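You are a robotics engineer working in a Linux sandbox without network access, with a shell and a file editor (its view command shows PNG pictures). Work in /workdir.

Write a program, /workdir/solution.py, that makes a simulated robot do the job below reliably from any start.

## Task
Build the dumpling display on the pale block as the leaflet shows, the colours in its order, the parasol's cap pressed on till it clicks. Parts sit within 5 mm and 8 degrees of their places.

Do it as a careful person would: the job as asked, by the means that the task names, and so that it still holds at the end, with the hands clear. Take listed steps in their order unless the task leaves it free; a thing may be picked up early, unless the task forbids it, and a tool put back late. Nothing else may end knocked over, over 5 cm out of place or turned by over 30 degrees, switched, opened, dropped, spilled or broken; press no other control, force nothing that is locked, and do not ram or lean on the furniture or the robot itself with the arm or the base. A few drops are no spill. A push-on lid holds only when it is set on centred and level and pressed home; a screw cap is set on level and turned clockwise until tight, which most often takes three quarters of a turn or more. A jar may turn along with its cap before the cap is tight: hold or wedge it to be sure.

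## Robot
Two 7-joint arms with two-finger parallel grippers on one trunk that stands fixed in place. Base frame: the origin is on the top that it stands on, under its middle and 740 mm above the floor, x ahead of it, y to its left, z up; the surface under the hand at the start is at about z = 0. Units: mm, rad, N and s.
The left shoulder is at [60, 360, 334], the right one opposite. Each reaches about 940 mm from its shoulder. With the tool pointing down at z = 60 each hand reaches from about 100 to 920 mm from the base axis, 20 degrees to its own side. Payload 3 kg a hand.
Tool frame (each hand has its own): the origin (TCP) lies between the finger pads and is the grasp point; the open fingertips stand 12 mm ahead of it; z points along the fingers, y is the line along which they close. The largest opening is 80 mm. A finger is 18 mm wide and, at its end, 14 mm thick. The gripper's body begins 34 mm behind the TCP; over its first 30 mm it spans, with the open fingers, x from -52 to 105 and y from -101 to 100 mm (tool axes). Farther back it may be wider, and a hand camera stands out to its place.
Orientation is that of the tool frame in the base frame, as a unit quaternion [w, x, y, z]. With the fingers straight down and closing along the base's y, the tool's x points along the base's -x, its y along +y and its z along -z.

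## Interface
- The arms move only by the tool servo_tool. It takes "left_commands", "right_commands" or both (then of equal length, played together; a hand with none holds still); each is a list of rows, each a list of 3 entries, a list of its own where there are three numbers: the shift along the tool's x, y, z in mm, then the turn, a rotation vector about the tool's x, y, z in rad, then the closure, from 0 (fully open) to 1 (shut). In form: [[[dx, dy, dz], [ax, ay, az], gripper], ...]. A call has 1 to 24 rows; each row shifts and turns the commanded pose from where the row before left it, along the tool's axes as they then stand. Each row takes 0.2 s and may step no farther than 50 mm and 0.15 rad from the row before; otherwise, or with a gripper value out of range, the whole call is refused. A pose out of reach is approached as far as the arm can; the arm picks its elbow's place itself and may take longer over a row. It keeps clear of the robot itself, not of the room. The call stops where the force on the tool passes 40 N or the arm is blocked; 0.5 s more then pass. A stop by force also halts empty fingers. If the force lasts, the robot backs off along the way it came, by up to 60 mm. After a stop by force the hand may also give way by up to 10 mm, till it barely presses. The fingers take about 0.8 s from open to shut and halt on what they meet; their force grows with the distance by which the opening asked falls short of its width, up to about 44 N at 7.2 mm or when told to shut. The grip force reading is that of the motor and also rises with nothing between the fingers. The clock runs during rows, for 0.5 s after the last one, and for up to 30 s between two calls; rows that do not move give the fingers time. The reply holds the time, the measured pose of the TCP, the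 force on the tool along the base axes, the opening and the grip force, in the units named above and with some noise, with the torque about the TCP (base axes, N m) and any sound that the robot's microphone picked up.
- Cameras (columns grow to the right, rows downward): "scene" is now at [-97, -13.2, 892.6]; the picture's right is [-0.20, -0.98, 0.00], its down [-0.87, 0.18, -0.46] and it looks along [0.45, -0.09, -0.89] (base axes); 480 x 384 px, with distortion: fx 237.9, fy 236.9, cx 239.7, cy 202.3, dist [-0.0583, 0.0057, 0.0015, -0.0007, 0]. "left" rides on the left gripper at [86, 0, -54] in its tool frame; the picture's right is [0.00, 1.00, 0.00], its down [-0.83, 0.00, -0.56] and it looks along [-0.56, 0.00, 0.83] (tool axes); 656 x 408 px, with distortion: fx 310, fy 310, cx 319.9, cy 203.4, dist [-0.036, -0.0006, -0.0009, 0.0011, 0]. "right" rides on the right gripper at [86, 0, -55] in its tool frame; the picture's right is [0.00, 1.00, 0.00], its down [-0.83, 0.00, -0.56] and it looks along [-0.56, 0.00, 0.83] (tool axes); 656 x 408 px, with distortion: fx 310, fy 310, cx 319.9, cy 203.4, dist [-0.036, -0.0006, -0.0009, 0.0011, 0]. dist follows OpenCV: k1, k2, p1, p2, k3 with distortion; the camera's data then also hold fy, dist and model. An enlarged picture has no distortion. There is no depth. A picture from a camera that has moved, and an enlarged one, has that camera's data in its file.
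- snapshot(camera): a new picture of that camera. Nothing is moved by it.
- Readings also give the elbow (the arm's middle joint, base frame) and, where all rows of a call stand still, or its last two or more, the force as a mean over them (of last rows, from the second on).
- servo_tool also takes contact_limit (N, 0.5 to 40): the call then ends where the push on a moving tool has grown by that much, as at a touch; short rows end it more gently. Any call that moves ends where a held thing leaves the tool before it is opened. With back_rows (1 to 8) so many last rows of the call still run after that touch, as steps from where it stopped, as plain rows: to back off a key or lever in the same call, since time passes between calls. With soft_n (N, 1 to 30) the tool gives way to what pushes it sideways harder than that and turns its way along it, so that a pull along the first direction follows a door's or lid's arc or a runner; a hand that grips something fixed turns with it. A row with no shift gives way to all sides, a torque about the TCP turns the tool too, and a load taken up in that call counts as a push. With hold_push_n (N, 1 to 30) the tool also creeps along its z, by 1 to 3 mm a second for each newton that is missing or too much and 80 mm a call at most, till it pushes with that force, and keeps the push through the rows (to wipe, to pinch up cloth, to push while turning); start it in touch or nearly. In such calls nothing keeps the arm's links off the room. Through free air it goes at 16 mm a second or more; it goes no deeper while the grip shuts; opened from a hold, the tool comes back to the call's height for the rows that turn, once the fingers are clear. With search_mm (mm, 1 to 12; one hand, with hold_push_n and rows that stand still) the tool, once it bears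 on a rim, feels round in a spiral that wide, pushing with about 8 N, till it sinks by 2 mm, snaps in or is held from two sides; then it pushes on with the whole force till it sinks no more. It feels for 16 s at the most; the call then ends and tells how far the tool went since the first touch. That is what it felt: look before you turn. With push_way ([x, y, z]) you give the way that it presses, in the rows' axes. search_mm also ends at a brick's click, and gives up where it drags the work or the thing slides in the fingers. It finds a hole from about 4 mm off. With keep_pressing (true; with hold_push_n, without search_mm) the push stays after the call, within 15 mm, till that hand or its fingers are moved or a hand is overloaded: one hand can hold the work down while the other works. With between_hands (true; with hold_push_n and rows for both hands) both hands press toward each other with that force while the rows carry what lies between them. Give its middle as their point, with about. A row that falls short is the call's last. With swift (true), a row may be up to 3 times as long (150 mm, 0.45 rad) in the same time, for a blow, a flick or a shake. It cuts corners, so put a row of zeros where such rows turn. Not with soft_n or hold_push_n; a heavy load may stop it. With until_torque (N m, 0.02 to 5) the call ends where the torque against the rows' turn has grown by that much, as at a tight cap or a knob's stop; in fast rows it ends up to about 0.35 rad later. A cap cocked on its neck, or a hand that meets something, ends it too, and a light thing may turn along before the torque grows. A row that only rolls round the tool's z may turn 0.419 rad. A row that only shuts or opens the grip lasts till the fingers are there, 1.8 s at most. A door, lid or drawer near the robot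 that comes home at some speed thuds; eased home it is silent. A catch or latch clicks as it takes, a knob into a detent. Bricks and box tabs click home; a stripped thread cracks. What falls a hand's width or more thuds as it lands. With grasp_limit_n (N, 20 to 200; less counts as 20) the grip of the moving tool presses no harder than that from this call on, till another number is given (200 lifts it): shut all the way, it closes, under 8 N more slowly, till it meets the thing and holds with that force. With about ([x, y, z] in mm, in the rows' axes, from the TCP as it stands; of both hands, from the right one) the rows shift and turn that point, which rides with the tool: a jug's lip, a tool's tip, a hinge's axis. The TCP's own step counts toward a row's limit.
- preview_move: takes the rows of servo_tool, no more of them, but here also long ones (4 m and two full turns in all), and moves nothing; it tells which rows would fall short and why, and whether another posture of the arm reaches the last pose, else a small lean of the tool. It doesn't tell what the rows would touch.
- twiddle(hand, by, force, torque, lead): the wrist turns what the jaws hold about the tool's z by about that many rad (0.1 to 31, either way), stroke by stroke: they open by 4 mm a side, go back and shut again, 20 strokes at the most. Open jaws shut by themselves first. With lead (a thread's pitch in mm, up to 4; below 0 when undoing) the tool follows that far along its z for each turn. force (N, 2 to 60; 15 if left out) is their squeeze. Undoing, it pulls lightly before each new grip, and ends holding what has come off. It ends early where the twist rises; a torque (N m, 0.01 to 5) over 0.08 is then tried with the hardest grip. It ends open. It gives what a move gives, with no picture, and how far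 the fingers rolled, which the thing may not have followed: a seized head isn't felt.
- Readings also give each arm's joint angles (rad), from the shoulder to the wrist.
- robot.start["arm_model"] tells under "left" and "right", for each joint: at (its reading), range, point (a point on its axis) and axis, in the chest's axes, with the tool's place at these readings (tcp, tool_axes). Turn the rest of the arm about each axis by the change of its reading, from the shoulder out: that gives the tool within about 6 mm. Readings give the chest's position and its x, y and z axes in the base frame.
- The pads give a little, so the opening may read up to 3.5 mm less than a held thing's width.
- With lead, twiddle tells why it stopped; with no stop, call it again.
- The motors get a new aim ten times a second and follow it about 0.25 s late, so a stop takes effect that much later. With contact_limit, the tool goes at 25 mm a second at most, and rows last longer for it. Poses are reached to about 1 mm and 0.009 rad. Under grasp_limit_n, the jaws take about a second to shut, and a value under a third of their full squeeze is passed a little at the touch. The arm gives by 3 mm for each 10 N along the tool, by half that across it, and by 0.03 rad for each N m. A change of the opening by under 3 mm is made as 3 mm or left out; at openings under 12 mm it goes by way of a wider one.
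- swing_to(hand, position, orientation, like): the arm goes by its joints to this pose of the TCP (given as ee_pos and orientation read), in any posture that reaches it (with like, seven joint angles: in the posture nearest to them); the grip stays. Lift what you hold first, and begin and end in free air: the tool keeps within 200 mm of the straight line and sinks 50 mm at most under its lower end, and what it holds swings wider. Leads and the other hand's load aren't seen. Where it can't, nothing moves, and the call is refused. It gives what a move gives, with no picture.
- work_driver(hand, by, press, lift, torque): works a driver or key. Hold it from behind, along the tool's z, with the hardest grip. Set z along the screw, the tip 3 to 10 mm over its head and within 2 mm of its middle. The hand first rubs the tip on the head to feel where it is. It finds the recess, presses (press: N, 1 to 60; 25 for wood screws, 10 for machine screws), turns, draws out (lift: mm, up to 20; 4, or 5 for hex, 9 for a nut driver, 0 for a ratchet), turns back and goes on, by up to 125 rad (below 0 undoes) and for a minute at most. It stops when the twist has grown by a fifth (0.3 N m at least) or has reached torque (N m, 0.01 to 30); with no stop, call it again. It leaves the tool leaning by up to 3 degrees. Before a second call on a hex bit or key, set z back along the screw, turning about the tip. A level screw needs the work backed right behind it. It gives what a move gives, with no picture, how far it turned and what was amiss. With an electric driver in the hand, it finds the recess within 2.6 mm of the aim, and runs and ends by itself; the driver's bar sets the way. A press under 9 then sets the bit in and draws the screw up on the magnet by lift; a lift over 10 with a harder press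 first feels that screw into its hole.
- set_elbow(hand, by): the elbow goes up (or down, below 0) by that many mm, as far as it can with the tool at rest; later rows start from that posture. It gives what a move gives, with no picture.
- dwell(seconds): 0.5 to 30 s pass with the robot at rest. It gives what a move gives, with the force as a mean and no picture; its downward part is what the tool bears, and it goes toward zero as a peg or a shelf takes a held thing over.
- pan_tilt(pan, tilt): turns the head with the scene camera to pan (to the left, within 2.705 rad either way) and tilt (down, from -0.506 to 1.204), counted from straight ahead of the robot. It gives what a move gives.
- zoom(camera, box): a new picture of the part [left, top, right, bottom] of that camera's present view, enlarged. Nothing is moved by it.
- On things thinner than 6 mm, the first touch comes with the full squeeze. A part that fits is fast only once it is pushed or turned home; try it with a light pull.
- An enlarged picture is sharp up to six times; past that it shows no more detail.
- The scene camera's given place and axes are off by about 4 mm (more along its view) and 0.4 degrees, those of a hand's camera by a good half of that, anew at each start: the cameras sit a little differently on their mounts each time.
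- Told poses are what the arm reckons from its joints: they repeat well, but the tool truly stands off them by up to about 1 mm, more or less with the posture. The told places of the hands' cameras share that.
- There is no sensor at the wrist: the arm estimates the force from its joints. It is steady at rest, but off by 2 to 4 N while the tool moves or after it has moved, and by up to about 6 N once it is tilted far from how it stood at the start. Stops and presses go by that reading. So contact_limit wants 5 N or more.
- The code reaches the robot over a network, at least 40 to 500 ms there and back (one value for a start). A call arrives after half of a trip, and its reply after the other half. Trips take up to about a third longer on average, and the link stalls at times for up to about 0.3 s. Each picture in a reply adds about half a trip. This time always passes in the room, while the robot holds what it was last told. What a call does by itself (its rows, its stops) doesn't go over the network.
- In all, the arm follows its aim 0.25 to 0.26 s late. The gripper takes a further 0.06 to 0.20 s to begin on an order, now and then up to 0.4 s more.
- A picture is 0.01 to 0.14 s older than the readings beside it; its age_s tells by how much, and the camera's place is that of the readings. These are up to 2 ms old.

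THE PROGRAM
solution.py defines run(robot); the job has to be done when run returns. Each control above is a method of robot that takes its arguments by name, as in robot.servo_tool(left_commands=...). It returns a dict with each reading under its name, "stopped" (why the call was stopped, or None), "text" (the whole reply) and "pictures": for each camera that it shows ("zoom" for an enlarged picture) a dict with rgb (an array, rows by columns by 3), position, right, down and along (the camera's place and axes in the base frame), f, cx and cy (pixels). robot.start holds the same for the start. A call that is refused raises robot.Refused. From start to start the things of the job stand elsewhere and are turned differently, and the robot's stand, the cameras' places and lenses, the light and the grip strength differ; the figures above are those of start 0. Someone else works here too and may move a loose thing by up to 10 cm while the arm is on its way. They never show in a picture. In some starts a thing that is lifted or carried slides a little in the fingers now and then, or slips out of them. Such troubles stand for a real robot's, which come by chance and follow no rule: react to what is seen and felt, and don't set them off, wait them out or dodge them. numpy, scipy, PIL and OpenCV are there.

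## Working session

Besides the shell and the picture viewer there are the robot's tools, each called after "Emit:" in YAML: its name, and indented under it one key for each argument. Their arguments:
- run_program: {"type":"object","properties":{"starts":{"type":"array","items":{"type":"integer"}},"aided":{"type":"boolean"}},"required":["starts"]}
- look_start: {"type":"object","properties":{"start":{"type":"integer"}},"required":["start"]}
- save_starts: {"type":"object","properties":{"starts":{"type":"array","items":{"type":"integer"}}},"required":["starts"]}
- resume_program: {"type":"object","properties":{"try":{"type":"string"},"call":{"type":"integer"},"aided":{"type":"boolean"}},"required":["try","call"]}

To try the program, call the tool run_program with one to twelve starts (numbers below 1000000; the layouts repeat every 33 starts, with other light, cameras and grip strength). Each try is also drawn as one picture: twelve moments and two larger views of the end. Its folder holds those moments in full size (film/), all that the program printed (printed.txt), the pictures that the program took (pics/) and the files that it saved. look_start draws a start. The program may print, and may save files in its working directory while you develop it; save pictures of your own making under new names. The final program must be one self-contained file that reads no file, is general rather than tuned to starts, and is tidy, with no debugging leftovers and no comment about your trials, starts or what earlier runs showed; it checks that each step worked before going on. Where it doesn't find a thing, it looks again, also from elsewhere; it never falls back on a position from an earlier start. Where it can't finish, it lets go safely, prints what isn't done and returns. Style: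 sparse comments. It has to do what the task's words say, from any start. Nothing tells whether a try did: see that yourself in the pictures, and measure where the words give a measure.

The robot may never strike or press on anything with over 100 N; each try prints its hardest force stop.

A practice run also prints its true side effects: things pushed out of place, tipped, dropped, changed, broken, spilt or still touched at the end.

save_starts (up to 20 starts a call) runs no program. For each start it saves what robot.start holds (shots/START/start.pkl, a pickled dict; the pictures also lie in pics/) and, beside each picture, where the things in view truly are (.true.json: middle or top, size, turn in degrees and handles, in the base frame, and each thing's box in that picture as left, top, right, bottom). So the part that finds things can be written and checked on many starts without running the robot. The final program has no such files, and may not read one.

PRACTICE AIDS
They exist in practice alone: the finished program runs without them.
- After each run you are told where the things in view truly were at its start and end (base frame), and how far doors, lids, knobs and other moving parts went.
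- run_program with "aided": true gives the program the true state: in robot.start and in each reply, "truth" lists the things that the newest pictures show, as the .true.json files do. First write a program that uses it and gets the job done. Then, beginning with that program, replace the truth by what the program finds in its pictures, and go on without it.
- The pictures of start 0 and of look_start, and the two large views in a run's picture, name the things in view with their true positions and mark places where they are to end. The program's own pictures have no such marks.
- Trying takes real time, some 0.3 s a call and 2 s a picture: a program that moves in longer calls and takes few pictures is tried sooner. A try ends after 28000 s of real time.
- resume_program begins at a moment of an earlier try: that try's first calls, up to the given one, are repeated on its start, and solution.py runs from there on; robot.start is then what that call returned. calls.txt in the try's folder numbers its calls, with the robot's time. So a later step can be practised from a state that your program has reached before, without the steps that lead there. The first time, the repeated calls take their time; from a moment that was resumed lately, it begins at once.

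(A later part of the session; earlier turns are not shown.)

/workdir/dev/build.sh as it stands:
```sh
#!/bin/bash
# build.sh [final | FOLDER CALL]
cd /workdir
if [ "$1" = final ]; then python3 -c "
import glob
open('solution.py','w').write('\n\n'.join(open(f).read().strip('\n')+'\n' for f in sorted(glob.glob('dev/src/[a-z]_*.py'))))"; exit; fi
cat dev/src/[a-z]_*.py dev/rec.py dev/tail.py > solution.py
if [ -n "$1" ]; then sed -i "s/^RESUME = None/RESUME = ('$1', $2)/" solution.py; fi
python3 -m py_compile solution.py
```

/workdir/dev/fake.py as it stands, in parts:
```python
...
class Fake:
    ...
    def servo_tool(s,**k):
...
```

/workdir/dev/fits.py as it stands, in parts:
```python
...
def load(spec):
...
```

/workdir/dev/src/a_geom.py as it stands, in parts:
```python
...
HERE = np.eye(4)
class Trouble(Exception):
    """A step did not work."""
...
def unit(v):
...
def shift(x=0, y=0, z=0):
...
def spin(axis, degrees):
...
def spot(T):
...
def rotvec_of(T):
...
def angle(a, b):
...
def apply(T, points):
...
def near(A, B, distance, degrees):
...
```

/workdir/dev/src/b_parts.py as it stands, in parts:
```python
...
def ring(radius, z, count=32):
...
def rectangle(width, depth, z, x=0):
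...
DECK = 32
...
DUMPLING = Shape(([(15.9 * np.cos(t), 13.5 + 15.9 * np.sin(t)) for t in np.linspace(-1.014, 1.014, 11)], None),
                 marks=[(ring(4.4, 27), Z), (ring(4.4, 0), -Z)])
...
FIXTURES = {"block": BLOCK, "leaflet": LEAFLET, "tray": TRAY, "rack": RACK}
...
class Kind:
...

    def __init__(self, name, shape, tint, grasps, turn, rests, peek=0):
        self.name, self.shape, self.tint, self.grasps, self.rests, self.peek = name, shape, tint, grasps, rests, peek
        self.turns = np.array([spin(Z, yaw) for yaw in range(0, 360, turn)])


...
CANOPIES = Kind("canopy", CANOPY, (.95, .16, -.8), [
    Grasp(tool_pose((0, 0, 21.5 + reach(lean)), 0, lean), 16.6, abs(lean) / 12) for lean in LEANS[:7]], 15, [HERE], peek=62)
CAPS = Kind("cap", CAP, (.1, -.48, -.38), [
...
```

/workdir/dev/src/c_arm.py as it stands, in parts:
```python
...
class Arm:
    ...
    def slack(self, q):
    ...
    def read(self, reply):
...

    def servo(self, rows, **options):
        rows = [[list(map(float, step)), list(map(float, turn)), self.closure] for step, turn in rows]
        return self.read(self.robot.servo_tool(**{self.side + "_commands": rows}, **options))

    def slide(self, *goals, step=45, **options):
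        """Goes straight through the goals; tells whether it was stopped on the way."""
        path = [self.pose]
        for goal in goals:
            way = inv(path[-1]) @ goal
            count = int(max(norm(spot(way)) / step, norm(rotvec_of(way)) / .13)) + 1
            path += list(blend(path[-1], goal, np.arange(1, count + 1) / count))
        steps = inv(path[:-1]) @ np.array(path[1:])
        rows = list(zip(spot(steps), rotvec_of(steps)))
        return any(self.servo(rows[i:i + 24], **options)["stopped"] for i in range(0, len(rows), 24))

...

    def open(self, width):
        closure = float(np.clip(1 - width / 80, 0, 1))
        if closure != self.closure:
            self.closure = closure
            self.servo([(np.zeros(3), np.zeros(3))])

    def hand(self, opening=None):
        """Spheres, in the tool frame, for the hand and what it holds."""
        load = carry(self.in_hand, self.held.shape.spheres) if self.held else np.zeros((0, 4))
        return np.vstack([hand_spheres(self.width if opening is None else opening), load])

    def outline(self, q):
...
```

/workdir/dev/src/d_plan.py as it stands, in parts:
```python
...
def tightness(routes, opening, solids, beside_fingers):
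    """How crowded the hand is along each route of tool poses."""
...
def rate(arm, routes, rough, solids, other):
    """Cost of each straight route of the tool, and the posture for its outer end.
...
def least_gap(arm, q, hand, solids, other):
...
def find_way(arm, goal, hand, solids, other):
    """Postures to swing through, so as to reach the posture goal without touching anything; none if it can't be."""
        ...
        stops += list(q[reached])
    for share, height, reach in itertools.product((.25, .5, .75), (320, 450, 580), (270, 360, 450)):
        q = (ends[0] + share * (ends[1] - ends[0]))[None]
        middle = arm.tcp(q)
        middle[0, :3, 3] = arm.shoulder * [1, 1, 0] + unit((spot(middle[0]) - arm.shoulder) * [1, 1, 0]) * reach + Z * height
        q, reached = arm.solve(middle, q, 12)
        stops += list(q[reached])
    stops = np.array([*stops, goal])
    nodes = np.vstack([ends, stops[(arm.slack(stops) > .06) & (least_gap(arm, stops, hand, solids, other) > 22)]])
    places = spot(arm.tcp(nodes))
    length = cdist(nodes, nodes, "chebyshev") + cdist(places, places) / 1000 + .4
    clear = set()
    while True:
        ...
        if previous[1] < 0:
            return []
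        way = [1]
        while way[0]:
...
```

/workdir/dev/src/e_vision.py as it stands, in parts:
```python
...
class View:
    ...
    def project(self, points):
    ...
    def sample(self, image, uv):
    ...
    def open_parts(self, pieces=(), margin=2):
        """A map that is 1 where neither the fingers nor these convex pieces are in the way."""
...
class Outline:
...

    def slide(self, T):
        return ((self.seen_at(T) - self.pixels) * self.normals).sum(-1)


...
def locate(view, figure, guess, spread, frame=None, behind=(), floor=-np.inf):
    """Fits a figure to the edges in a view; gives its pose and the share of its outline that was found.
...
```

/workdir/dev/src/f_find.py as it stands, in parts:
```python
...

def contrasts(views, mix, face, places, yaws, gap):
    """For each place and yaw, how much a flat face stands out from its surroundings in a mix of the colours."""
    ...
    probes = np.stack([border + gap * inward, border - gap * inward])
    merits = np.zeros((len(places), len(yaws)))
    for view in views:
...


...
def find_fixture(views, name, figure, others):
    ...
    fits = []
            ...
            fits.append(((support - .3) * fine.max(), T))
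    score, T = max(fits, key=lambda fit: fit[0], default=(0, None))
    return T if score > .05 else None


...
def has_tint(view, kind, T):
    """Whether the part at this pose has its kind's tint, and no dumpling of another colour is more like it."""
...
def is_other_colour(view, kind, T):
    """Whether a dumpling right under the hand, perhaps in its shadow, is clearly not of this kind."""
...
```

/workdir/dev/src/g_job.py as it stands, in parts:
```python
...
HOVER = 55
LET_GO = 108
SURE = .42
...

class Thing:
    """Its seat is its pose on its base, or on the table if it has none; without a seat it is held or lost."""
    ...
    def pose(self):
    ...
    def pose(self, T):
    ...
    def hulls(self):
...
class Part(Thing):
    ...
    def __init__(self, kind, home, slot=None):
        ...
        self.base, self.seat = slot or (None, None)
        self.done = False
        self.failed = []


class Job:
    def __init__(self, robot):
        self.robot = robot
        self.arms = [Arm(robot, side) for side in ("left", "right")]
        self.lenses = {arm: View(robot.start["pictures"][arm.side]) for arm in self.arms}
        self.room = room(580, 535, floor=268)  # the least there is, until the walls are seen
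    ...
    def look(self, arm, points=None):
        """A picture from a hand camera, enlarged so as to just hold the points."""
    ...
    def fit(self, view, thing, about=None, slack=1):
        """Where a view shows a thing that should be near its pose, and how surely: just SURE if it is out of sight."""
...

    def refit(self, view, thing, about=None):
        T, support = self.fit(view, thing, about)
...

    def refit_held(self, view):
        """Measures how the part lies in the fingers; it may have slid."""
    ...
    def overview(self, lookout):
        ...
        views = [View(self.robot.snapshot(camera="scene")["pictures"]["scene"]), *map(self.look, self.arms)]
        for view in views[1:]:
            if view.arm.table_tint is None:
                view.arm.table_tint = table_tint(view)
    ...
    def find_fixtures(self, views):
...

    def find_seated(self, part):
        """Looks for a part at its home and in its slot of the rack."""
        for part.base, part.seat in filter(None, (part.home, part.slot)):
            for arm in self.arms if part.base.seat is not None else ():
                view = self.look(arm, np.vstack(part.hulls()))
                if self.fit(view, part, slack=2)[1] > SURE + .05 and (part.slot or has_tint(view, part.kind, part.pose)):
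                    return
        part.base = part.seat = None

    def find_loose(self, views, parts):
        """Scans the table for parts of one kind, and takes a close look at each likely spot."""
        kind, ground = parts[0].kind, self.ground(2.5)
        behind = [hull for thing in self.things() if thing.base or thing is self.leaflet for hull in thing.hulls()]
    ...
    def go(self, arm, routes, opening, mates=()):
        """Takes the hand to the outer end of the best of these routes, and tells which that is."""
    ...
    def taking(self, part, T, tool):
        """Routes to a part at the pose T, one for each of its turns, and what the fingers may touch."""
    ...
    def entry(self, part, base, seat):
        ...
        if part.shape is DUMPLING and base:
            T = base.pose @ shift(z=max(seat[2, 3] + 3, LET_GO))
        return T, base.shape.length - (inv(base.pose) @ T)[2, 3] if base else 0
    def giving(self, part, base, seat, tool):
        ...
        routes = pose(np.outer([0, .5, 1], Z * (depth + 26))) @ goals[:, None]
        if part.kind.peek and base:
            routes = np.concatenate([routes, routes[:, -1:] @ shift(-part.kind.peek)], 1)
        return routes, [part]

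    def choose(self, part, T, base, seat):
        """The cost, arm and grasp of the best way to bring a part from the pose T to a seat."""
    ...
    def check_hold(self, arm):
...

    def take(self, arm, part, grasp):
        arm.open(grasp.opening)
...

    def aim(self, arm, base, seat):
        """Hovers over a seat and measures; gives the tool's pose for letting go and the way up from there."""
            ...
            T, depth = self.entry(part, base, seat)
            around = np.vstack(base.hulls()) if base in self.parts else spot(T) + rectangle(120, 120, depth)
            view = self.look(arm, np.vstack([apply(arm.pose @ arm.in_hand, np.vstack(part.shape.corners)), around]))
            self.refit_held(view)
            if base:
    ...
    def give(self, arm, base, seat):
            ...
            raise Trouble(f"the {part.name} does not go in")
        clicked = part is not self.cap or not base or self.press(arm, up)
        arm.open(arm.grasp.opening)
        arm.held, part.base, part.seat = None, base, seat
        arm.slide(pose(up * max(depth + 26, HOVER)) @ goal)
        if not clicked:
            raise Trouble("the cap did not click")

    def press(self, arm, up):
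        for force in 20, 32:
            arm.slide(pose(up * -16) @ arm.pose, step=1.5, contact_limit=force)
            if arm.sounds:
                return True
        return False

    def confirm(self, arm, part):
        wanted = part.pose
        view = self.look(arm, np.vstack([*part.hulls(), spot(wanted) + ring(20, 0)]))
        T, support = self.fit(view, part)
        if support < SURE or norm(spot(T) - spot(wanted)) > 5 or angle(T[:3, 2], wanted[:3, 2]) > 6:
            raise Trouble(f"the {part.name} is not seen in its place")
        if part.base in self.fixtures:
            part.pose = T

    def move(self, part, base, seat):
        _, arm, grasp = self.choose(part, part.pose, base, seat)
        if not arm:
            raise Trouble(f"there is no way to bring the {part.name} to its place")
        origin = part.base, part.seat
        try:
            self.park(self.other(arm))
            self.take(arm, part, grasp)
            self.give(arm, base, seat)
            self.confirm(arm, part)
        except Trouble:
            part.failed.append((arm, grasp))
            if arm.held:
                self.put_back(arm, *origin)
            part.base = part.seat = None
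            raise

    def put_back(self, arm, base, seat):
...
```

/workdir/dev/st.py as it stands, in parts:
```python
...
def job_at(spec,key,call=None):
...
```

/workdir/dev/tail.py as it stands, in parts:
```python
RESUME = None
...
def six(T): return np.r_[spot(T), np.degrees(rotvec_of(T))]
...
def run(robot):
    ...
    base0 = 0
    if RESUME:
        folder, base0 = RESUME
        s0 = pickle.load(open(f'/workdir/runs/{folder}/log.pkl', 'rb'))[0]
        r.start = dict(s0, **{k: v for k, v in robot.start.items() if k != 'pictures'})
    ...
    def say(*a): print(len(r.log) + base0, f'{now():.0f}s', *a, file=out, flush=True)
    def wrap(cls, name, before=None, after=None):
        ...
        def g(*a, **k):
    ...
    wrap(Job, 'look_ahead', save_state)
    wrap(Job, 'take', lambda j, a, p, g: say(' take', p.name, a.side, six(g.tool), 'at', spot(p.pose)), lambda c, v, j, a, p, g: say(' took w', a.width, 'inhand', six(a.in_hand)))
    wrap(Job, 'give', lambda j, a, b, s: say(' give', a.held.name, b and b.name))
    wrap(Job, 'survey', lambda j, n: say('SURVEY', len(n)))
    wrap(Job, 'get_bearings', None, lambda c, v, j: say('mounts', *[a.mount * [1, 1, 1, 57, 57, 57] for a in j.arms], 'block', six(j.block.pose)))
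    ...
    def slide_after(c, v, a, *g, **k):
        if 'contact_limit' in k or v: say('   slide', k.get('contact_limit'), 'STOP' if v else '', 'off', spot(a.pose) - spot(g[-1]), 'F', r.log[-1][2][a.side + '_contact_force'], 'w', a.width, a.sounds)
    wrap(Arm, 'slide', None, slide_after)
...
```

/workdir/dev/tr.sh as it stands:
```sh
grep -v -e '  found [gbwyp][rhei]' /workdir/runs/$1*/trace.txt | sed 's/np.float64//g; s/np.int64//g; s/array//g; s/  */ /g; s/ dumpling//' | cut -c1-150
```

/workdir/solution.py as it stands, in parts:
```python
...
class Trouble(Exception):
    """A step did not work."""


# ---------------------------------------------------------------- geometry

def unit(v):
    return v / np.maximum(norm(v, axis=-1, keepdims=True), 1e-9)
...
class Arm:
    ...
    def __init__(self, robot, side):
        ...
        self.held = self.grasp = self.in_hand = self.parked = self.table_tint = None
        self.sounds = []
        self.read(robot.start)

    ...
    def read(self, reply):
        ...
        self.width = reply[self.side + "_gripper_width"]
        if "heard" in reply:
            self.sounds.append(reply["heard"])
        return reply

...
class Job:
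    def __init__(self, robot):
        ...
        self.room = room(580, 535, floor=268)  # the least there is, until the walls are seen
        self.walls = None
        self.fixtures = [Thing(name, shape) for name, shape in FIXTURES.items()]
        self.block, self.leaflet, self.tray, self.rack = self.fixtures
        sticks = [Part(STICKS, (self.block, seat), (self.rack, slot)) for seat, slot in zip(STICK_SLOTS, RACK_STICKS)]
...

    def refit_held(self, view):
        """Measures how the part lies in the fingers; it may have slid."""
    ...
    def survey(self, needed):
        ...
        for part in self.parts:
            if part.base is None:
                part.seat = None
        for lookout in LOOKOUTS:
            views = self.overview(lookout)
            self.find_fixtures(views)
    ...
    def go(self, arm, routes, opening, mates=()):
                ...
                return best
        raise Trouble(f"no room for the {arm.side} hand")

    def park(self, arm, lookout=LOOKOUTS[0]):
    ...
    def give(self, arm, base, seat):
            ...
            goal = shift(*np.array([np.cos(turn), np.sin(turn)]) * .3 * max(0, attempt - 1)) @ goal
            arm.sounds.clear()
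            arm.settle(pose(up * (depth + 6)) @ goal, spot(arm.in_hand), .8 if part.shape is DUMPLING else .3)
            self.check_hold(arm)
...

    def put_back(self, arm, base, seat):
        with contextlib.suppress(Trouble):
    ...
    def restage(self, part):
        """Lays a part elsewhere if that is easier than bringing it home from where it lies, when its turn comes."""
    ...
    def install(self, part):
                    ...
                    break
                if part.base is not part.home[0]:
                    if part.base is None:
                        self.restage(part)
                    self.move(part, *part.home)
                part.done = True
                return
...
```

View /tmp/o.png

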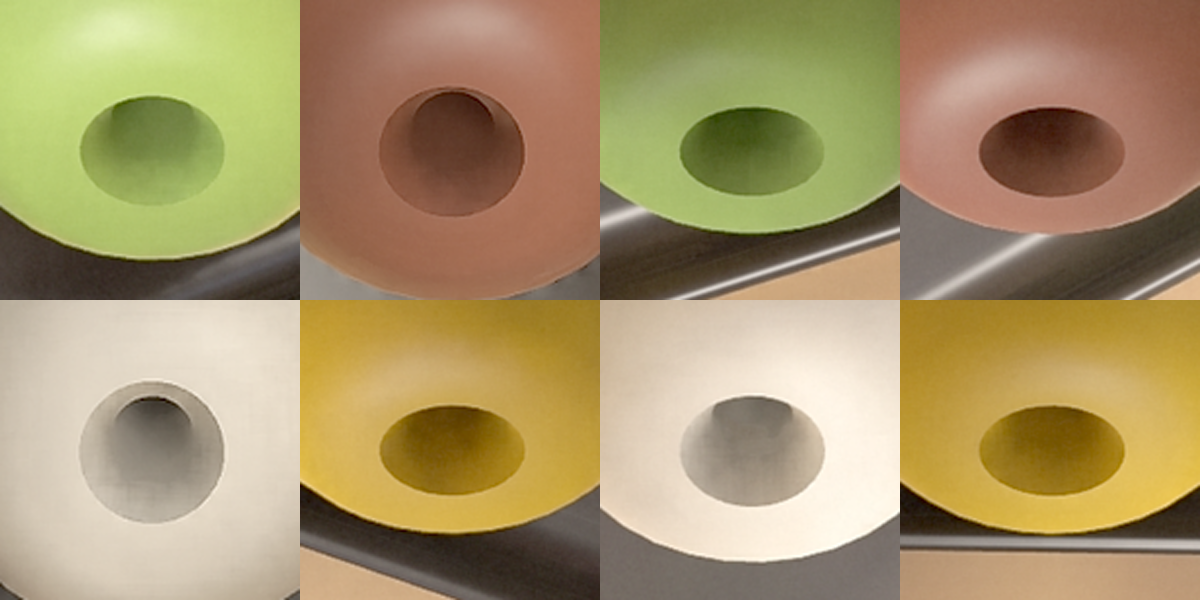

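```bash
cd /workdir; python3 - <<'E'
from dev.ed import *
# fixtures: a view counts by how much of the face it shows
sub(F,"        for view in views[1:]:\n            T, support = locate(view, figure, pose(near[j])","    score, T = max(fits",
'''        guess = pose(near[j]) @ spin(Z, turns[k])
        for view in views[1:]:
            shown = view.sample(view.open_parts(), view.project(apply(guess, border_of(face)))).mean()
            T, support = locate(view, figure, guess, (12, 12, 0, 0, 0, .06), floor=FIXTURES[name].length - 3)
            fits.append(((support - .3) * fine.max() * shown, T))
''')
sub(F,"def contrasts(","    merits = np.zeros((len(places), len(yaws)))",
'''def border_of(face):
    return face[:, None] + (np.roll(face, -1, 0) - face)[:, None] * np.linspace(.1, .9, 6)[:, None]


def contrasts(views, mix, face, places, yaws, gap):
    """For each place and yaw, how much a flat face stands out from its surroundings in a mix of the colours."""
    sides = np.roll(face, -1, 0) - face
    inward = unit(np.cross(np.cross(sides[0], sides[1]), sides))[:, None]
    probes = border_of(face) + np.multiply.outer([gap, -gap], inward)
''')
rep(F,"return T if score > .05 else None","return T if score > .04 else None")
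# more stops near a tight end
rep(D,"""    nodes = np.vstack([ends, stops[(arm.slack(stops) > .06) & (least_gap(arm, stops, hand, solids, other) > 22)]])
""","""    need = np.clip(least_gap(arm, ends, hand, solids, other).min() - 6, 9, 22)
    nodes = np.vstack([ends, stops[(arm.slack(stops) > .06) & (least_gap(arm, stops, hand, solids, other) > need)]])
""")
# gentle release
sub(C,"    def servo(self","    def slide(",
'''    def servo(self, rows, **options):
        rows = [[list(map(float, step)), list(map(float, turn)), closure] for step, turn, closure in rows]
        return self.read(self.robot.servo_tool(**{self.side + "_commands": rows}, **options))

''')
rep(C,"rows = list(zip(spot(steps), rotvec_of(steps)))","rows = list(zip(spot(steps), rotvec_of(steps), itertools.repeat(self.closure)))")
sub(C,"    def open(self","    def hand(self",
'''    def open(self, *widths):
        closures = np.clip(1 - np.array(widths) / 80, 0, 1).tolist()
        if closures != [self.closure]:
            self.closure = closures[-1]
            self.servo([(np.zeros(3), np.zeros(3), closure) for closure in closures])

    def let_go(self):
        """Opens by a little at first, so that what is left standing can't be flicked over."""
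        self.open(*[self.grasp.width + 3.8] * 3, self.grasp.opening)
        self.held = None

''')
rep(B,"def __init__(self, name, shape, tint, grasps, turn, rests, peek=0):\n        self.name, self.shape, self.tint, self.grasps, self.rests, self.peek = name, shape, tint, grasps, rests, peek",
"def __init__(self, name, shape, tint, grasps, turn, rests):\n        self.name, self.shape, self.tint, self.grasps, self.rests = name, shape, tint, grasps, rests")
rep(B,", [HERE], peek=62)",", [HERE])")
rep(G,'''        if part.kind.peek and base:
            routes = np.concatenate([routes, routes[:, -1:] @ shift(-part.kind.peek)], 1)
''','''        if part is self.canopy and base:  # it hovers aside, or it would hide the pole
            across = goals[:, :3, 0]
            aside = pose(unit(across * [1, 1, 0]) * -(56 + 33 * across[:, 2:]))
            routes = np.concatenate([routes, aside[:, None] @ routes[:, -1:]], 1)
''')
sub(G,"    def refit(self","    def refit_held",
'''    def refit(self, view, thing, about):
        """Measures a thing anew, after what it stands on."""
        if thing.base:
            with contextlib.suppress(Trouble):
                self.refit(view, thing.base, about)
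        T, support = self.fit(view, thing, about)
        if support < SURE:
            raise Trouble(f"the {thing.name} is not where it was")
        thing.pose = T

''')
sub(G,"    def find_seated","    def find_loose",
'''    def find_seated(self, part):
        """Looks for a part in its slot of the rack and at its home."""
        best, place = SURE + (.15 if part.slot else .05), (None, None)
        for part.base, part.seat in filter(None, (part.slot, part.home)):
            for arm in self.arms if part.base.seat is not None else ():
                view = self.look(arm, np.vstack(part.hulls()))
                T, support = self.fit(view, part, slack=2)
                if support > best and (part.slot or has_tint(view, part.kind, T)):
                    best, place = support, (part.base, part.seat)
        part.base, part.seat = place

''')
sub(G,"    def take(self","    def aim(self",
'''    def grip(self, arm, part, grasp):
        arm.open(grasp.opening)
        for _ in range(3):
            planned = part.pose
            routes, mates = self.taking(part, planned, grasp.tool)
            turn = part.kind.turns[self.go(arm, routes, grasp.opening, mates)]
            around = deck_around(planned) if part.base else apply(planned, Z * 10) + ring(22, 0)
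            view = self.look(arm, np.vstack([*part.hulls(), around]))
            self.refit(view, part, spot(planned))
            if part.shape is DUMPLING and is_other_colour(view, part.kind, part.pose):
                raise Trouble(f"this is no {part.name}")
            if near(planned @ turn @ grasp.tool, part.pose @ turn @ grasp.tool, 7, 8):
                break
        goal = part.pose @ turn @ grasp.tool
        arm.slide(shift(z=HOVER - 12) @ goal, goal, step=7, contact_limit=9)
        if arm.pose[2, 3] < goal[2, 3] + 3:
            arm.open(0)
        if not -3 < arm.width - grasp.width < 1.5:
            arm.open(grasp.opening)
            arm.slide(shift(z=HOVER) @ goal)
            raise Trouble(f"the fingers did not get the {part.name}")
        arm.held, arm.grasp, arm.in_hand = part, grasp, inv(arm.pose) @ part.pose @ turn
        part.base = part.seat = None

    def take(self, arm, part, grasp):
        self.grip(arm, part, grasp)
        arm.slide(*[shift(z=height) @ arm.pose for height in (6, 14, 28, HOVER)])
        self.check_hold(arm)

''')
rep(G,'''            around = np.vstack(base.hulls()) if base in self.parts else spot(T) + rectangle(120, 120, depth)
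            view = self.look(arm, np.vstack([apply(arm.pose @ arm.in_hand, np.vstack(part.shape.corners)), around]))
''','''            around = [deck_around(T), *(base.hulls() if base in self.parts else ())]
            view = self.look(arm, np.vstack([apply(arm.pose @ arm.in_hand, np.vstack(part.shape.corners)), *around]))
''')
sub(G,"        clicked = part is not self.cap","    def move(self",
'''        clicked = part is not self.cap or not base or self.press(arm, up)
        self.release(arm, base, seat, max(depth + 26, HOVER))
        if not clicked:
            raise Trouble("the cap did not click")

    def press(self, arm, up):
        for force in 20, 32:
            arm.slide(pose(up * -16) @ arm.pose, step=1.5, contact_limit=force)
            if arm.sounds:
                return True
        return False

    def tops_off(self, part, base):
        return base in self.parts and part is [rider for rider in self.parts if rider.home[0] is base][-1]

    def release(self, arm, base, seat, rise):
        """Lets go and draws back. Sticks and pole have play in the block: their last part stands them upright."""
        part = arm.held
        if self.tops_off(part, base):
            arm.slide(base.place @ inv(base.pose) @ arm.pose, step=2, contact_limit=8)
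            base.base, base.seat = base.home
        arm.let_go()
        part.base, part.seat = base, seat
        arm.slide(pose((base.pose[:3, 2] if base else Z) * rise) @ arm.pose)

    def confirm(self, arm, part):
        """Checks that a part sits where it was put, and tells how far it is beside its place in the display."""
        around = deck_around(part.pose) if part.base else spot(part.pose) + ring(20, 0)
        view = self.look(arm, np.vstack([*part.hulls(), around]))
        if part.base:
            with contextlib.suppress(Trouble):
                self.refit(view, part.base, spot(part.pose))
        T, support = self.fit(view, part)
        if support < SURE or norm(spot(T) - spot(part.pose)) > 5 or angle(T[:3, 2], part.pose[:3, 2]) > 6:
            raise Trouble(f"the {part.name} is not seen in its place")
        if part.base in self.fixtures:
            part.pose = T
        middle = Z * part.shape.length / 2
        return norm((apply(T, middle) - apply(part.place, middle))[:2])

    def finish(self, arm, part, grasp):
        """Confirms a part, and stands its stick or pole upright again while that leans."""
        base, seat = part.base, part.seat
        for _ in range(3):
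            if self.confirm(arm, part) < 3.2 or not self.tops_off(part, base):
                break
            self.grip(arm, part, grasp)
            self.release(arm, base, seat, HOVER)

''')
rep(G,"            self.confirm(arm, part)\n        except","            self.finish(arm, part, grasp)\n        except")
rep(G,'''        self.done = False
        self.failed = []
''','''        self.done = False
        self.failed = []

    @property
    def place(self):
        """Its pose in a perfect display."""
        base, seat = self.home
        return (base.place if isinstance(base, Part) else base.pose) @ seat
''')
rep(G,'''class Thing:''','''def deck_around(T):
    return spot(T) * [1, 1, 0] + rectangle(125, 125, DECK)


class Thing:''')
rep(G,"max(seat[2, 3] + 3, LET_GO)","max(seat[2, 3] + 1, LET_GO)")
rep('/workdir/dev/tail.py',"    wrap(Job, 'survey'","    wrap(Job, 'confirm', None, lambda c, v, j, a, p: say('   beside', round(v, 1), 'base', None if p.base is None else (inv(j.block.pose) @ p.base.pose)[:2, 2] * 57.3))\n    wrap(Job, 'survey'")
rep('/workdir/dev/tail.py',"wrap(Job, 'take'","wrap(Job, 'grip'")
E
dev/build.sh; python3 - <<'E'
import sys; sys.path.insert(0,'/workdir')
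from dev.st import *
get,V,arms,log,states,fits=load('20')
print([ (i+1,l[1]['box'][2]-l[1]['box'][0]) for i,l in enumerate(log) if l[0]=='zoom' and any(f[0]==i+1 and f[4]==-1 for f in fits)])
j=job_at('20',267); p=j.parts[11]; c,arm,g=j.choose(p,p.pose,*p.home); arm.width=g.opening
routes,mates=j.taking(p,p.pose,g.tool)
solids,other=j.solids(),j.other(arm); O=other.outline(other.q)
rough=tightness(routes,g.opening,solids,j.solids(mates)); cost,P=rate(arm,routes,rough,solids,O)
print(len(find_way(arm,P[np.argmin(cost)],arm.hand(),solids,O)))
for c in (8,29,51,81,240,270,367,405):
    j=job_at('20',45)
    for t in j.fixtures: t.seat=None
    for p in j.parts[:4]:
        if c>100: p.base=p.seat=None
    j.find_fixtures([get(c+k) for k in range(3)]); print(c,[None if t.seat is None else six(t.pose)[[0,1,5]].round(1).tolist() for t in j.fixtures])
E
```

```text
[(95, 404), (108, 405), (123, 459), (139, 656), (154, 507), (169, 379), (185, 586), (199, 584), (213, 308), (228, 589), (262, 485), (290, 579), (305, 465), (321, 509), (340, 593), (354, 224), (380, 573), (394, 543), (425, 620), (443, 627)]
2
8 [[309.9, -46.5, -89.8], [579.9, -38.6, 3.8], [298.9, 306.3, -91.2], [323.5, -389.9, -90.0]]
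29 [[309.5, -46.2, -89.8], [579.5, -38.5, 3.7], [299.0, 306.6, -91.1], [323.4, -391.4, -89.5]]
51 [[309.6, -46.4, -89.8], [579.6, -38.5, 3.8], [298.5, 306.6, -91.2], [322.1, -390.4, -89.0]]
81 [[310.3, -44.4, -90.0], [570.7, -40.0, 3.7], [297.5, 305.8, -91.1], [322.0, -390.5, -89.1]]
240 [[310.1, -44.9, -89.9], [579.9, -38.5, 3.8], [298.4, 306.4, -91.3], [322.6, -390.6, -88.8]]
270 [[310.1, -44.9, -89.9], [579.7, -38.4, 3.7], [298.3, 306.5, -91.3], [322.7, -390.6, -89.2]]
367 [[310.5, -44.7, -89.9], [579.5, -38.4, 3.8], [298.0, 306.6, -91.1], [322.5, -390.9, -89.1]]
405 [[310.4, -44.6, -90.0], [579.6, -38.4, 3.7], [298.1, 306.6, -91.1], [322.9, -390.6, -89.3]]
```

```bash
cd /workdir; python3 - <<'E'
from dev.ed import *
rep(A,'''    """A step did not work."""
''','''    """A step did not work."""


class Awkward(Trouble):
    """A step has to be planned anew, though all is where it is thought to be."""
''')
rep(G,'raise Trouble(f"no room for the {arm.side} hand")','raise Awkward(f"no room for the {arm.side} hand")')
sub(G,"    def grip(self","        arm.slide(shift(z=HOVER - 12)",
'''    def approach(self, arm, part, grasp):
        """Hovers over a part and measures; gives its pose, turned as it is to be gripped."""
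        arm.open(grasp.opening)
        for _ in range(3):
            planned = part.pose
            routes, mates = self.taking(part, planned, grasp.tool)
            turn = part.kind.turns[self.go(arm, routes, grasp.opening, mates)]
            around = deck_around(planned) if part.base else apply(planned, Z * 10) + ring(22, 0)
            view = self.look(arm, np.vstack([*part.hulls(), around]))
            if part is self.cap and not part.base and self.turn_about(view, part):
                raise Awkward("the cap points the other way")
            self.refit(view, part, spot(planned))
            if part.shape is DUMPLING and is_other_colour(view, part.kind, part.pose):
                raise Trouble(f"this is no {part.name}")
            if near(planned @ turn @ grasp.tool, part.pose @ turn @ grasp.tool, 7, 8):
                break
        return part.pose @ turn

    def grip(self, arm, part, grasp):
        T = self.approach(arm, part, grasp)
        goal = T @ grasp.tool
''')
rep(G,"inv(arm.pose) @ part.pose @ turn","inv(arm.pose) @ T")
rep(G,'''    def refit_held(self''','''    def turn_about(self, view, part):
        """Takes a part to lie end for end if that fits the view better, and tells whether it does."""
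        before, support = part.pose, self.fit(view, part)[1]
        part.pose = before @ shift(z=part.shape.length) @ spin(Y, 180)
        if self.fit(view, part)[1] > max(support, SURE) + .04:
            return True
        part.pose = before
        return False

    def refit_held(self''')
sub(G,"        clicked = part is not self.cap","    def tops_off",
'''        self.release(arm, base, seat, max(depth + 26, HOVER))

    def press_cap(self, arm):
        for force in 20, 32:
            if not arm.heard_click:
                arm.slide(pose(self.pole.pose[:3, 2] * -16) @ arm.pose, step=1.5, contact_limit=force)
        self.clicked = arm.heard_click

''')
rep(G,"""        part = arm.held
        if self.tops_off(part, base):
""","""        part = arm.held
        if part is self.cap and base and not self.clicked:
            self.press_cap(arm)
        if self.tops_off(part, base):
""")
rep(G,"            arm.sounds.clear()\n","")
rep(G,"        part.base = part.seat = None\n\n    def take","        part.base = part.seat = None\n        arm.heard_click = False\n\n    def take")
rep(G,"        self.walls = None\n","        self.walls = None\n        self.clicked = False\n")
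rep(C,"        self.sounds = []\n","        self.heard_click = False\n")
rep(C,'''        if "heard" in reply:
            self.sounds.append(reply["heard"])
''','''        self.heard_click |= any(sound in str(reply.get("heard")) for sound in ("snap", "click"))
''')
sub(G,"    def finish(self","    def put_back",
'''    def finish(self, arm, part, grasp):
        """Confirms a part, and takes hold of it again while its stack leans or the cap has not clicked."""
        base, seat = part.base, part.seat
        for tries_left in range(3, -1, -1):
            leaning = self.confirm(arm, part) > 3.2 and self.tops_off(part, base)
            loose = part is self.cap and base and not self.clicked
            if not (tries_left and (leaning or loose)):
                break
            self.grip(arm, part, grasp)
            self.release(arm, base, seat, HOVER)
        if loose:
            raise Trouble("the cap did not click")

    def move(self, part, base, seat):
        _, arm, grasp = self.choose(part, part.pose, base, seat)
        origin = part.base, part.seat
        try:
            if not arm:
                raise Trouble(f"there is no way to bring the {part.name} to its place")
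            self.park(self.other(arm))
            if base and part.base is base:
                self.approach(arm, part, grasp)
            else:
                self.take(arm, part, grasp)
                self.give(arm, base, seat)
            self.finish(arm, part, grasp)
        except Trouble as trouble:
            part.failed.append((arm, grasp))
            if arm and arm.held:
                self.put_back(arm, *origin)
            if not isinstance(trouble, Awkward):
                part.base = part.seat = None
            raise

''')
rep(G,'''                if part.base is not part.home[0]:
                    if part.base is None:
                        self.restage(part)
                    self.move(part, *part.home)
''','''                if part.base is None:
                    self.restage(part)
                self.move(part, *part.home)
''')
rep('/workdir/dev/tail.py',"a.width, a.sounds)","a.width, r.log[-1][2].get('heard', ''))")
rep('/workdir/dev/tail.py',"    if RESUME:\n        def get_bearings","    if RESUME:\n        _install = Job.install; Job.install = lambda j, p: p.done or _install(j, p)\n        def get_bearings")
E
dev/build.sh; grep -n "sounds" solution.py; python3 - <<'E'
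import sys; sys.path.insert(0,'/workdir')
from dev.st import *
get,V,arms,log,states,fits=load('20')
j=job_at('20',433,437); v=get(437); j.arms[1].mount=v.arm.mount; v.arm.held=None
print(j.fit(v,j.cap)[1], j.turn_about(v,j.cap)); j.cap.pose=j.cap.pose@shift(z=20)@spin(Y,180); print(j.fit(v,j.cap)[1], j.turn_about(v,j.cap))
E
```

```text
0.8564875317270471 False
0.4146418731093859 True
```

Emit:
run_program:
  starts: [6]

```text
start 6: the program ran to its end; ended at 682 s after 386 calls; force stops 1, the hardest at 40 N; side effects: none; picture: runs/021_start6/film.png
truly, at the start (base frame, mm): bamboo stick middle [320.0, -332.0, 85.0], turned -59.0 degrees; bamboo stick middle [343.0, -371.0, 85.0], turned -59.0 degrees; bamboo stick middle [366.0, -410.0, 85.0], turned -59.0 degrees; bamboo stick middle [389.0, -448.0, 85.0], turned -59.0 degrees; green dumpling middle [261.0, 249.0, 18.0], turned -103.0 degrees; white dumpling middle [395.0, 282.0, 18.0], turned -103.0 degrees; pink dumpling middle [228.0, 384.0, 18.0], turned -103.0 degrees; brown dumpling middle [321.0, 236.0, 18.0], turned -103.0 degrees; yellow dumpling middle [288.0, 370.0, 18.0], turned -103.0 degrees; green dumpling middle [349.0, 356.0, 18.0], turned -103.0 degrees; green dumpling middle [214.0, 323.0, 18.0], turned -103.0 degrees; white dumpling middle [335.0, 296.0, 18.0], turned -103.0 degrees; pink dumpling middle [381.0, 222.0, 18.0], turned -103.0 degrees; brown dumpling middle [200.0, 263.0, 18.0], turned -103.0 degrees; yellow dumpling middle [409.0, 343.0, 18.0], turned -103.0 degrees; green dumpling middle [274.0, 310.0, 18.0], turned -103.0 degrees
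truly, at the end (base frame, mm): bamboo stick middle [358.0, 43.0, 85.0], turned -90.0 degrees; bamboo stick middle [357.0, -12.0, 85.0], turned -90.0 degrees; bamboo stick middle [360.0, -67.0, 85.0], turned -90.0 degrees; bamboo stick middle [20.0, -155.0, 2.0], turned -83.0 degrees; green dumpling middle [261.0, 249.0, 18.0], turned -103.0 degrees; white dumpling middle [395.0, 282.0, 18.0], turned -103.0 degrees; pink dumpling middle [228.0, 384.0, 18.0], turned -103.0 degrees; brown dumpling middle [321.0, 236.0, 18.0], turned -103.0 degrees; yellow dumpling middle [288.0, 370.0, 18.0], turned -103.0 degrees; green dumpling middle [349.0, 356.0, 18.0], turned -103.0 degrees; green dumpling middle [214.0, 323.0, 18.0], turned -103.0 degrees; white dumpling middle [335.0, 296.0, 18.0], turned -103.0 degrees; pink dumpling middle [381.0, 222.0, 18.0], turned -103.0 degrees; brown dumpling middle [200.0, 263.0, 18.0], turned -103.0 degrees; yellow dumpling middle [409.0, 343.0, 18.0], turned -103.0 degrees; green dumpling middle [274.0, 310.0, 18.0], turned -103.0 degrees
stick: the stick does not go in
stick: there is no way to bring the stick to its place
stick: no room for the right hand
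stick: the stick is not where it was
stick: the stick is not where it was
stick: there is no way to bring the stick to its place
Stopped: the stick could not be found. Not done: stick, green dumpling, brown dumpling, green dumpling, brown dumpling, white dumpling, yellow dumpling, white dumpling, yellow dumpling, pink dumpling, green dumpling, pink dumpling, green dumpling, sign, pole, canopy, cap
heard 291 thud, thud
calls 386 real 1614 in calls 963
robot time 614
```

```bash
cd /workdir; dev/tr.sh 021 | head -190
```

```text
10 11s fixtures block [359.7 -46.9 -90. ] leaflet [597.6 -2.3 -2.7] tray [ 301.5 302.8 -102.7] rack [ 379.3 -374.1 -59.7] ((749.5994562259366), (652))
25 38s SURVEY 14
31 45s fixtures block [359.6 -46.1 -90.2] leaflet [597.1 -2.4 -2.9] tray [ 305.1 301. -103. ] rack [ 378.9 -372.5 -59.3] ((749.5994562259366), (652))
44 45s found canopy (([185.9, -59.7, 0. ]), ([0., 0., 1.]))
45 45s found cap (([ 362.6, -521.3, 8. ]), ([-0.9, 0.4, 0. ]))
45 45s mounts [ 1.7 0.5 -3. -0. -0. 0.1] [ 1.7 -0.9 5.1 -0.1 -0. 0.2] block [359.6 -46.1 0.1 -0. -0. -90.2]
45 45s take cap right [-7. 0. 10. 69.3 69.3 69.3] at [ 362.6 -521.3 8. ]
49 90s fit cap 0.95 d [ 0.4 -0.3 -0.1] [ 0. 0. -0.3]
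49 90s fit cap 0.56 d [ 0.6 -0.5 0.1] [ 0. 0. -0.3]
49 90s fit cap 0.95 d [ 0.4 -0.3 -0.1] [ 0. 0. -0.3]
50 94s slide 9 STOP off [ 0.1 0.2 -0. ] F [0.5, 0.8, -1.9] w 31.9 
51 95s took w 19.5 inhand [ 0.1 -10. 6.8 -69.4 -69.5 -69.2]
52 97s give cap None
55 102s held d [0. 0. 0.] [-0. 0. 0.]
59 106s settled [-0.6 0.1 0.4]
60 108s slide 8 STOP off [ 1. -0.8 3.1] F [-0.2, -0.9, 0.3] w 19.5 
63 111s fit cap 0.90 d [ 0.8 -1.8 -0. ] [ 0. 0. -0.1]
63 111s beside 258.2 base None
63 111s INSTALL 0 stick
63 111s take stick right [ 0. 0. 134. -110.4 110.4 29.6] at [ 319.9 -331.9 10. ]
67 116s fit rack 0.42 d [0. 0. 0.] [ 0. 0. -0.]
67 116s fit stick 0.85 d [2.6 0.3 0.1] [ 0.2 -0.4 -0.3]
68 120s slide 9 off [-0.2 0.4 0.2] F [-1.8, -1.4, -0.9] w 23.6 
69 121s took w 3.4 inhand [ 67.2 0.1 116.6 110.4 -110.6 -29.7]
70 122s give stick block
73 126s held d [ 0.4 1.2 -0.4] [-0.1 -0. 0.2]
73 126s fit block 0.90 d [ 0.5 0.1 -0.1] [0. 0. 0.]
77 131s settled [ 0.8 -0.4 0.6]
78 134s slide 8 STOP off [-0.7 0.4 3.3] F [-0.8, -0.9, 0.5] w 3.4 
81 137s fit block 0.97 d [-0.1 -0.2 -0. ] [ 0. 0. -0.]
81 137s fit stick 0.90 d [-0.3 0.4 0. ] [-0.1 -0.9 0.2]
81 137s beside 1.5 base [0. 0.]
81 137s INSTALL 1 stick
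81 137s take stick right [ 0. 0. 134. -119.3 119.3 15.7] at [ 342.9 -370.6 10. ]
83 140s fit rack 0.69 d [ 3.4 0.7 -0. ] [ 0. 0. -0.]
83 140s fit stick 0.79 d [-0.3 0.1 0. ] [ 0.4 -0.7 0. ]
84 143s slide 9 off [ 0.3 0.5 -0.1] F [0.0, -0.7, -0.2] w 23.9 
85 144s took w 3.4 inhand [ 34.6 0.5 129.3 119.1 -119.1 -15.7]
86 146s give stick block
89 150s held d [0. 0.2 0.1] [ 0.1 0. -0.2]
89 150s fit block 0.84 d [ 0.5 0.3 -0.1] [ 0. 0. -0.]
92 155s settled [-0.1 0.3 0.2]
93 158s slide 8 off [-0.2 -0. 2.9] F [-1.0, -1.1, 6.4] w 3.4 
96 161s fit block 0.92 d [-0.2 -0.1 0. ] [0. 0. 0.]
96 161s fit stick 0.80 d [-0.5 -0.1 0.1] [-0. -1.4 0.1]
96 161s beside 2.3 base [0. 0.]
96 161s INSTALL 2 stick
96 161s take stick right [ 0. 0. 134. -119.3 119.3 15.7] at [ 369.3 -408.5 10. ]
98 164s fit rack 0.61 d [ 0.5 -0.4 -0. ] [ 0. 0. -0.1]
98 164s fit stick 0.78 d [-0.7 0.2 0. ] [ 0.4 -0.5 -0.3]
99 167s slide 9 off [ 0.2 -0.2 -0.1] F [-0.8, -1.9, 0.3] w 23.9 
100 168s took w 3.4 inhand [ 34.4 0.1 129.3 118.9 -119.5 -15.4]
101 170s give stick block
104 173s held d [0.1 1.1 0.2] [ 0.1 -0.1 -0.2]
104 173s fit block 0.86 d [ 0.4 0.1 -0.2] [ 0. 0. -0.]
106 176s settled [-0.2 0.2 -0.4]
107 179s slide 8 STOP off [0.9 0.5 2.6] F [-1.1, -0.1, -0.1] w 3.4 
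110 182s fit block 0.79 d [-0.4 0.2 0.1] [0. 0. 0.]
110 182s fit stick 0.82 d [0.2 0.2 0. ] [-0.1 -0.3 0.1]
110 182s beside 0.4 base [0. 0.]
110 182s INSTALL 3 stick
110 182s take stick right [ 0. 0. 134. -127.3 127.3 0. ] at [ 392.6 -447.6 9.9]
113 187s fit rack 0.78 d [-1. 0.6 -0.3] [ 0. 0. -0.1]
113 187s fit stick 0.79 d [ 0.2 -0. -0. ] [ 0.6 -1. 0. ]
114 190s slide 9 off [-0.2 -0.4 0.3] F [0.5, 0.7, -0.5] w 23.9 
115 192s took w 3.4 inhand [ -0.2 0.8 134.4 126.7 -127.5 0.2]
116 193s give stick block
119 197s held d [ 3.3 -1.5 9.7] [ 0.4 -0.1 -0.1]
119 197s fit block 0.87 d [-0.6 0.1 0.1] [ 0. 0. -0.]
121 199s held d [-1.4 0. -0. ] [ 0.1 -0.4 -0. ]
121 199s fit block 0.85 d [0.1 0.2 0.2] [0. 0. 0.]
125 204s settled [-0.5 -0.5 0.4]
126 205s slide 8 STOP off [-0.1 0.7 26.3] F [0.6, 0.8, 0.0] w 3.1 
129 207s held d [-0.3 -0.8 0.5] [ 0.3 -0.2 -0.1]
129 207s fit block 0.85 d [-0. -0.1 0.1] [ 0. 0. -0.]
131 210s settled [-0.1 0.2 -0.7]
132 211s slide 8 STOP off [ 0.2 0.6 25.3] F [-0.6, 0.3, -0.8] w 3.1 
135 213s held d [ 0.6 0.3 -0.2] [ 0. 0.2 -0.1]
135 213s fit block 0.86 d [-0.2 0.3 0.1] [0. 0. 0.]
139 218s settled [ 0.9 -0.1 0.4]
140 219s slide 8 STOP off [ 0.1 -0.6 25.1] F [0.1, -0.6, 0.2] w 3.1 
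143 221s held d [ 0.1 -0.1 -0.8] [ 0. 0.2 -0.1]
143 221s fit block 0.86 d [ 0. -0.2 0. ] [0. 0. 0.]
146 225s settled [ 0.2 -0.1 0.5]
147 226s slide 8 STOP off [ 0. -0.6 25.9] F [-1.0, -1.0, -0.2] w 3.1 
150 228s held d [1.8 0.2 0.1] [-0.2 0.5 -0.1]
150 228s fit block 0.85 d [0.3 0. 0.1] [ 0. 0. -0.]
153 232s settled [0.1 0.1 1. ]
154 234s slide 8 STOP off [ 0.3 0.9 25.4] F [0.6, -0.7, -0.8] w 3.1 
157 236s held d [-1.4 -0.3 0.1] [ 0.1 -0.4 -0.1]
157 236s fit block 0.85 d [-0.2 -0.2 0. ] [0. 0. 0.]
160 239s settled [-0.3 0.1 0.2]
161 241s slide 8 STOP off [-0.2 0.3 25.4] F [0.8, -0.4, -0.7] w 3.1 
164 243s held d [0.7 0.6 0.2] [-0.2 0.2 -0.1]
164 243s fit block 0.86 d [-0.1 0.3 -0. ] [0. 0. 0.]
167 247s settled [-0. -0.3 -0.2]
168 248s slide 8 STOP off [ 0.3 -0.4 25.2] F [0.1, -1.0, 0.3] w 3.1 
169 249s !! give the stick does not go in
169 249s give stick rack
172 253s held d [-0.3 -0.7 0.3] [ 0.2 -0.2 -0.1]
172 253s fit rack 0.89 d [-0.2 -0.4 -0.1] [0. 0. 0.]
173 255s settled [-0.3 -0. 0.2]
174 257s slide 8 STOP off [ 0.1 -0.8 25.1] F [1.6, 0.5, -1.1] w 3.1 
177 258s held d [-0.1 0.5 -0.3] [-0.1 0. -0.1]
177 258s fit rack 0.89 d [-0.2 0.2 -0.1] [ 0. 0. -0.]
181 263s settled [ 0.2 -0.2 0.7]
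182 265s slide 8 STOP off [-0.3 -0.9 25.4] F [0.1, -0.7, -0.3] w 3.1 
185 267s held d [-0.6 -0.4 0.7] [ 0. -0.3 -0.1]
185 267s fit rack 0.89 d [ 0.2 0.1 -0. ] [ 0. 0. -0.]
188 270s settled [ 0.1 -0.2 0.5]
189 272s slide 8 STOP off [ 0. -0.4 24.3] F [-1.4, -0.2, 0.7] w 3.1 
192 274s held d [-0.7 0.7 -0. ] [-0.2 -0.2 -0.1]
192 274s fit rack 0.87 d [-0. -0. -0.1] [0. 0. 0.]
193 276s settled [ 0.1 -0.2 0.7]
194 277s slide 8 STOP off [ 0.1 0.1 24.5] F [-0.6, -0.3, -0.5] w 3.1 
197 279s held d [ 0.7 -0. -0.2] [ 0.1 0.2 -0.1]
197 279s fit rack 0.88 d [-0.2 0.1 0. ] [0. 0. 0.]
201 284s settled [ 0. -0. -0.4]
202 286s slide 8 STOP off [ 1.2 0.5 24.6] F [-1.4, 0.6, 1.2] w 3.1 
205 288s held d [-0.6 -0.4 -0.5] [ 0.1 -0.1 -0.1]
205 288s fit rack 0.89 d [ 0.1 0.1 -0. ] [ 0. 0. -0.]
207 290s settled [-0.1 0.2 0.7]
208 292s slide 8 STOP off [-0.9 -0.8 25. ] F [0.4, 0.4, -0.1] w 3.1 
211 294s held d [-0. 0.2 -0.5] [-0. 0.1 -0.1]
211 294s fit rack 0.89 d [-0. 0.1 0. ] [0. 0. 0.]
215 299s settled [ 0.3 -0.1 0.9]
216 300s slide 8 STOP off [-0.1 -1. 25.5] F [1.3, -0.4, 0.4] w 3.1 
217 301s !! give the stick does not go in
217 301s give stick None
217 301s !! give no room for the right hand
217 301s give stick None
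217 301s !! give no room for the right hand
217 301s give stick None
217 301s !! give no room for the right hand
217 301s give stick None
217 301s !! give no room for the right hand
217 301s give stick None
217 301s !! give no room for the right hand
217 301s give stick None
217 301s !! give no room for the right hand
217 301s give stick None
217 301s !! give no room for the right hand
217 301s give stick None
217 301s !! give no room for the right hand
217 301s give stick None
217 301s !! give no room for the right hand
217 301s give stick None
217 301s !! give no room for the right hand
217 301s give stick None
217 301s !! give no room for the right hand
217 301s give stick None
217 301s !! give no room for the right hand
217 301s SURVEY 1
222 305s fixtures block [359.5 -45.3 -90.2] leaflet [597.6 -2.6 -3. ] tray [ 305. 301. -103.] rack [ 380.5 -372.1 -59.4] ((749.5994562259366), (652))
223 305s fit stick 0.42 d [0. 0. 0.] [-0. -0. 0.]
224 305s fit stick 0.52 d [1.2 6.2 0.1] [-0.7 -1. -0. ]
225 305s fit stick 0.23 d [-0.6 2.6 -0. ] [-1.7 1.3 -0.1]
226 305s fit stick 0.37 d [ 1.1 -2.9 -0. ] [ 0.6 -0.1 -0.1]
231 305s found stick (([495. , -50.2, 2. ]), ([0.1, 1. , 0. ]))
244 305s found canopy (([186.5, -59.8, 0. ]), ([0., 0., 1.]))
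249 305s found cap None
249 305s SURVEY 1
252 305s fixtures block [359.5 -45.3 -90.2] leaflet [597.6 -2.6 -3. ] tray [ 305. 301. -103.] rack [ 380.5 -372. -59.5] ((749.5994562259366), (652))
253 305s fit stick 0.42 d [0. 0. 0.] [-0. 0. 0.]
254 305s fit stick 0.55 d [1.3 6.3 0.1] [-0.7 -1.1 -0.1]
255 305s fit stick 0.22 d [ 0.7 2.7 -0. ] [-1.7 0.4 -0. ]
256 305s fit stick 0.24 d [2. 0.6 0. ] [ 0.1 -0. -0.2]
263 305s found stick None
276 305s found canopy (([186.5, -59.8, 0. ]), ([0., 0., 1.]))
280 305s found cap (([ 584.3, -335.4, 7.9]), ([ 0.5, -0.9, 0. ]))
285 464s fixtures block [359.5 -45.3 -90.2] leaflet [587.4 -4.9 -3. ] tray [ 305.5 300.6 -103. ] rack [ 379.9 -372.7 -59.4] ((749.5994562259366), (652
286 464s fit stick 0.42 d [0. 0. 0.] [-0. 0. 0.]
287 464s fit stick 0.22 d [2.2 4.2 0.1] [-0.7 1.2 -0.1]
288 464s fit stick 0.34 d [ 6.5 3. -0. ] [-1.9 0. -0.1]
289 464s fit stick 0.63 d [ 0.9 -6.6 0. ] [ 2.1 -2.6 -0.2]
291 473s give stick block
291 473s !! give no room for the right hand
291 473s give stick None
291 473s !! give no room for the right hand
291 473s give stick None
293 481s held d [0. 0. 0.] [-0. 0. 0.]
297 486s settled [-0.5 -0.4 -0.7]
298 487s slide 8 off [ 0.4 0.6 -0.2] F [-1.2, -2.3, -0.5] w 23.9 
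301 493s take stick left [ 0. 0. 134. -127.3 127.3 0. ] at [190. 100. 1.]
304 497s fit stick 0.14 d [ 3.8 -1.6 0. ] [0. 0. 0.4]
304 497s !! grip the stick is not where it was
304 497s SURVEY 1
310 502s fixtures block [359.5 -45.3 -90.2] leaflet [597.4 -2.6 -2.9] tray [ 305. 301. -103.] rack [ 380.3 -372.4 -59.4] ((749.5994562259366), (652))
311 502s fit stick 0.42 d [0. 0. 0.] [ 0. -0. -0.]
312 502s fit stick 0.51 d [1.4 6.8 0.1] [-0.5 -1.5 -0.1]
```

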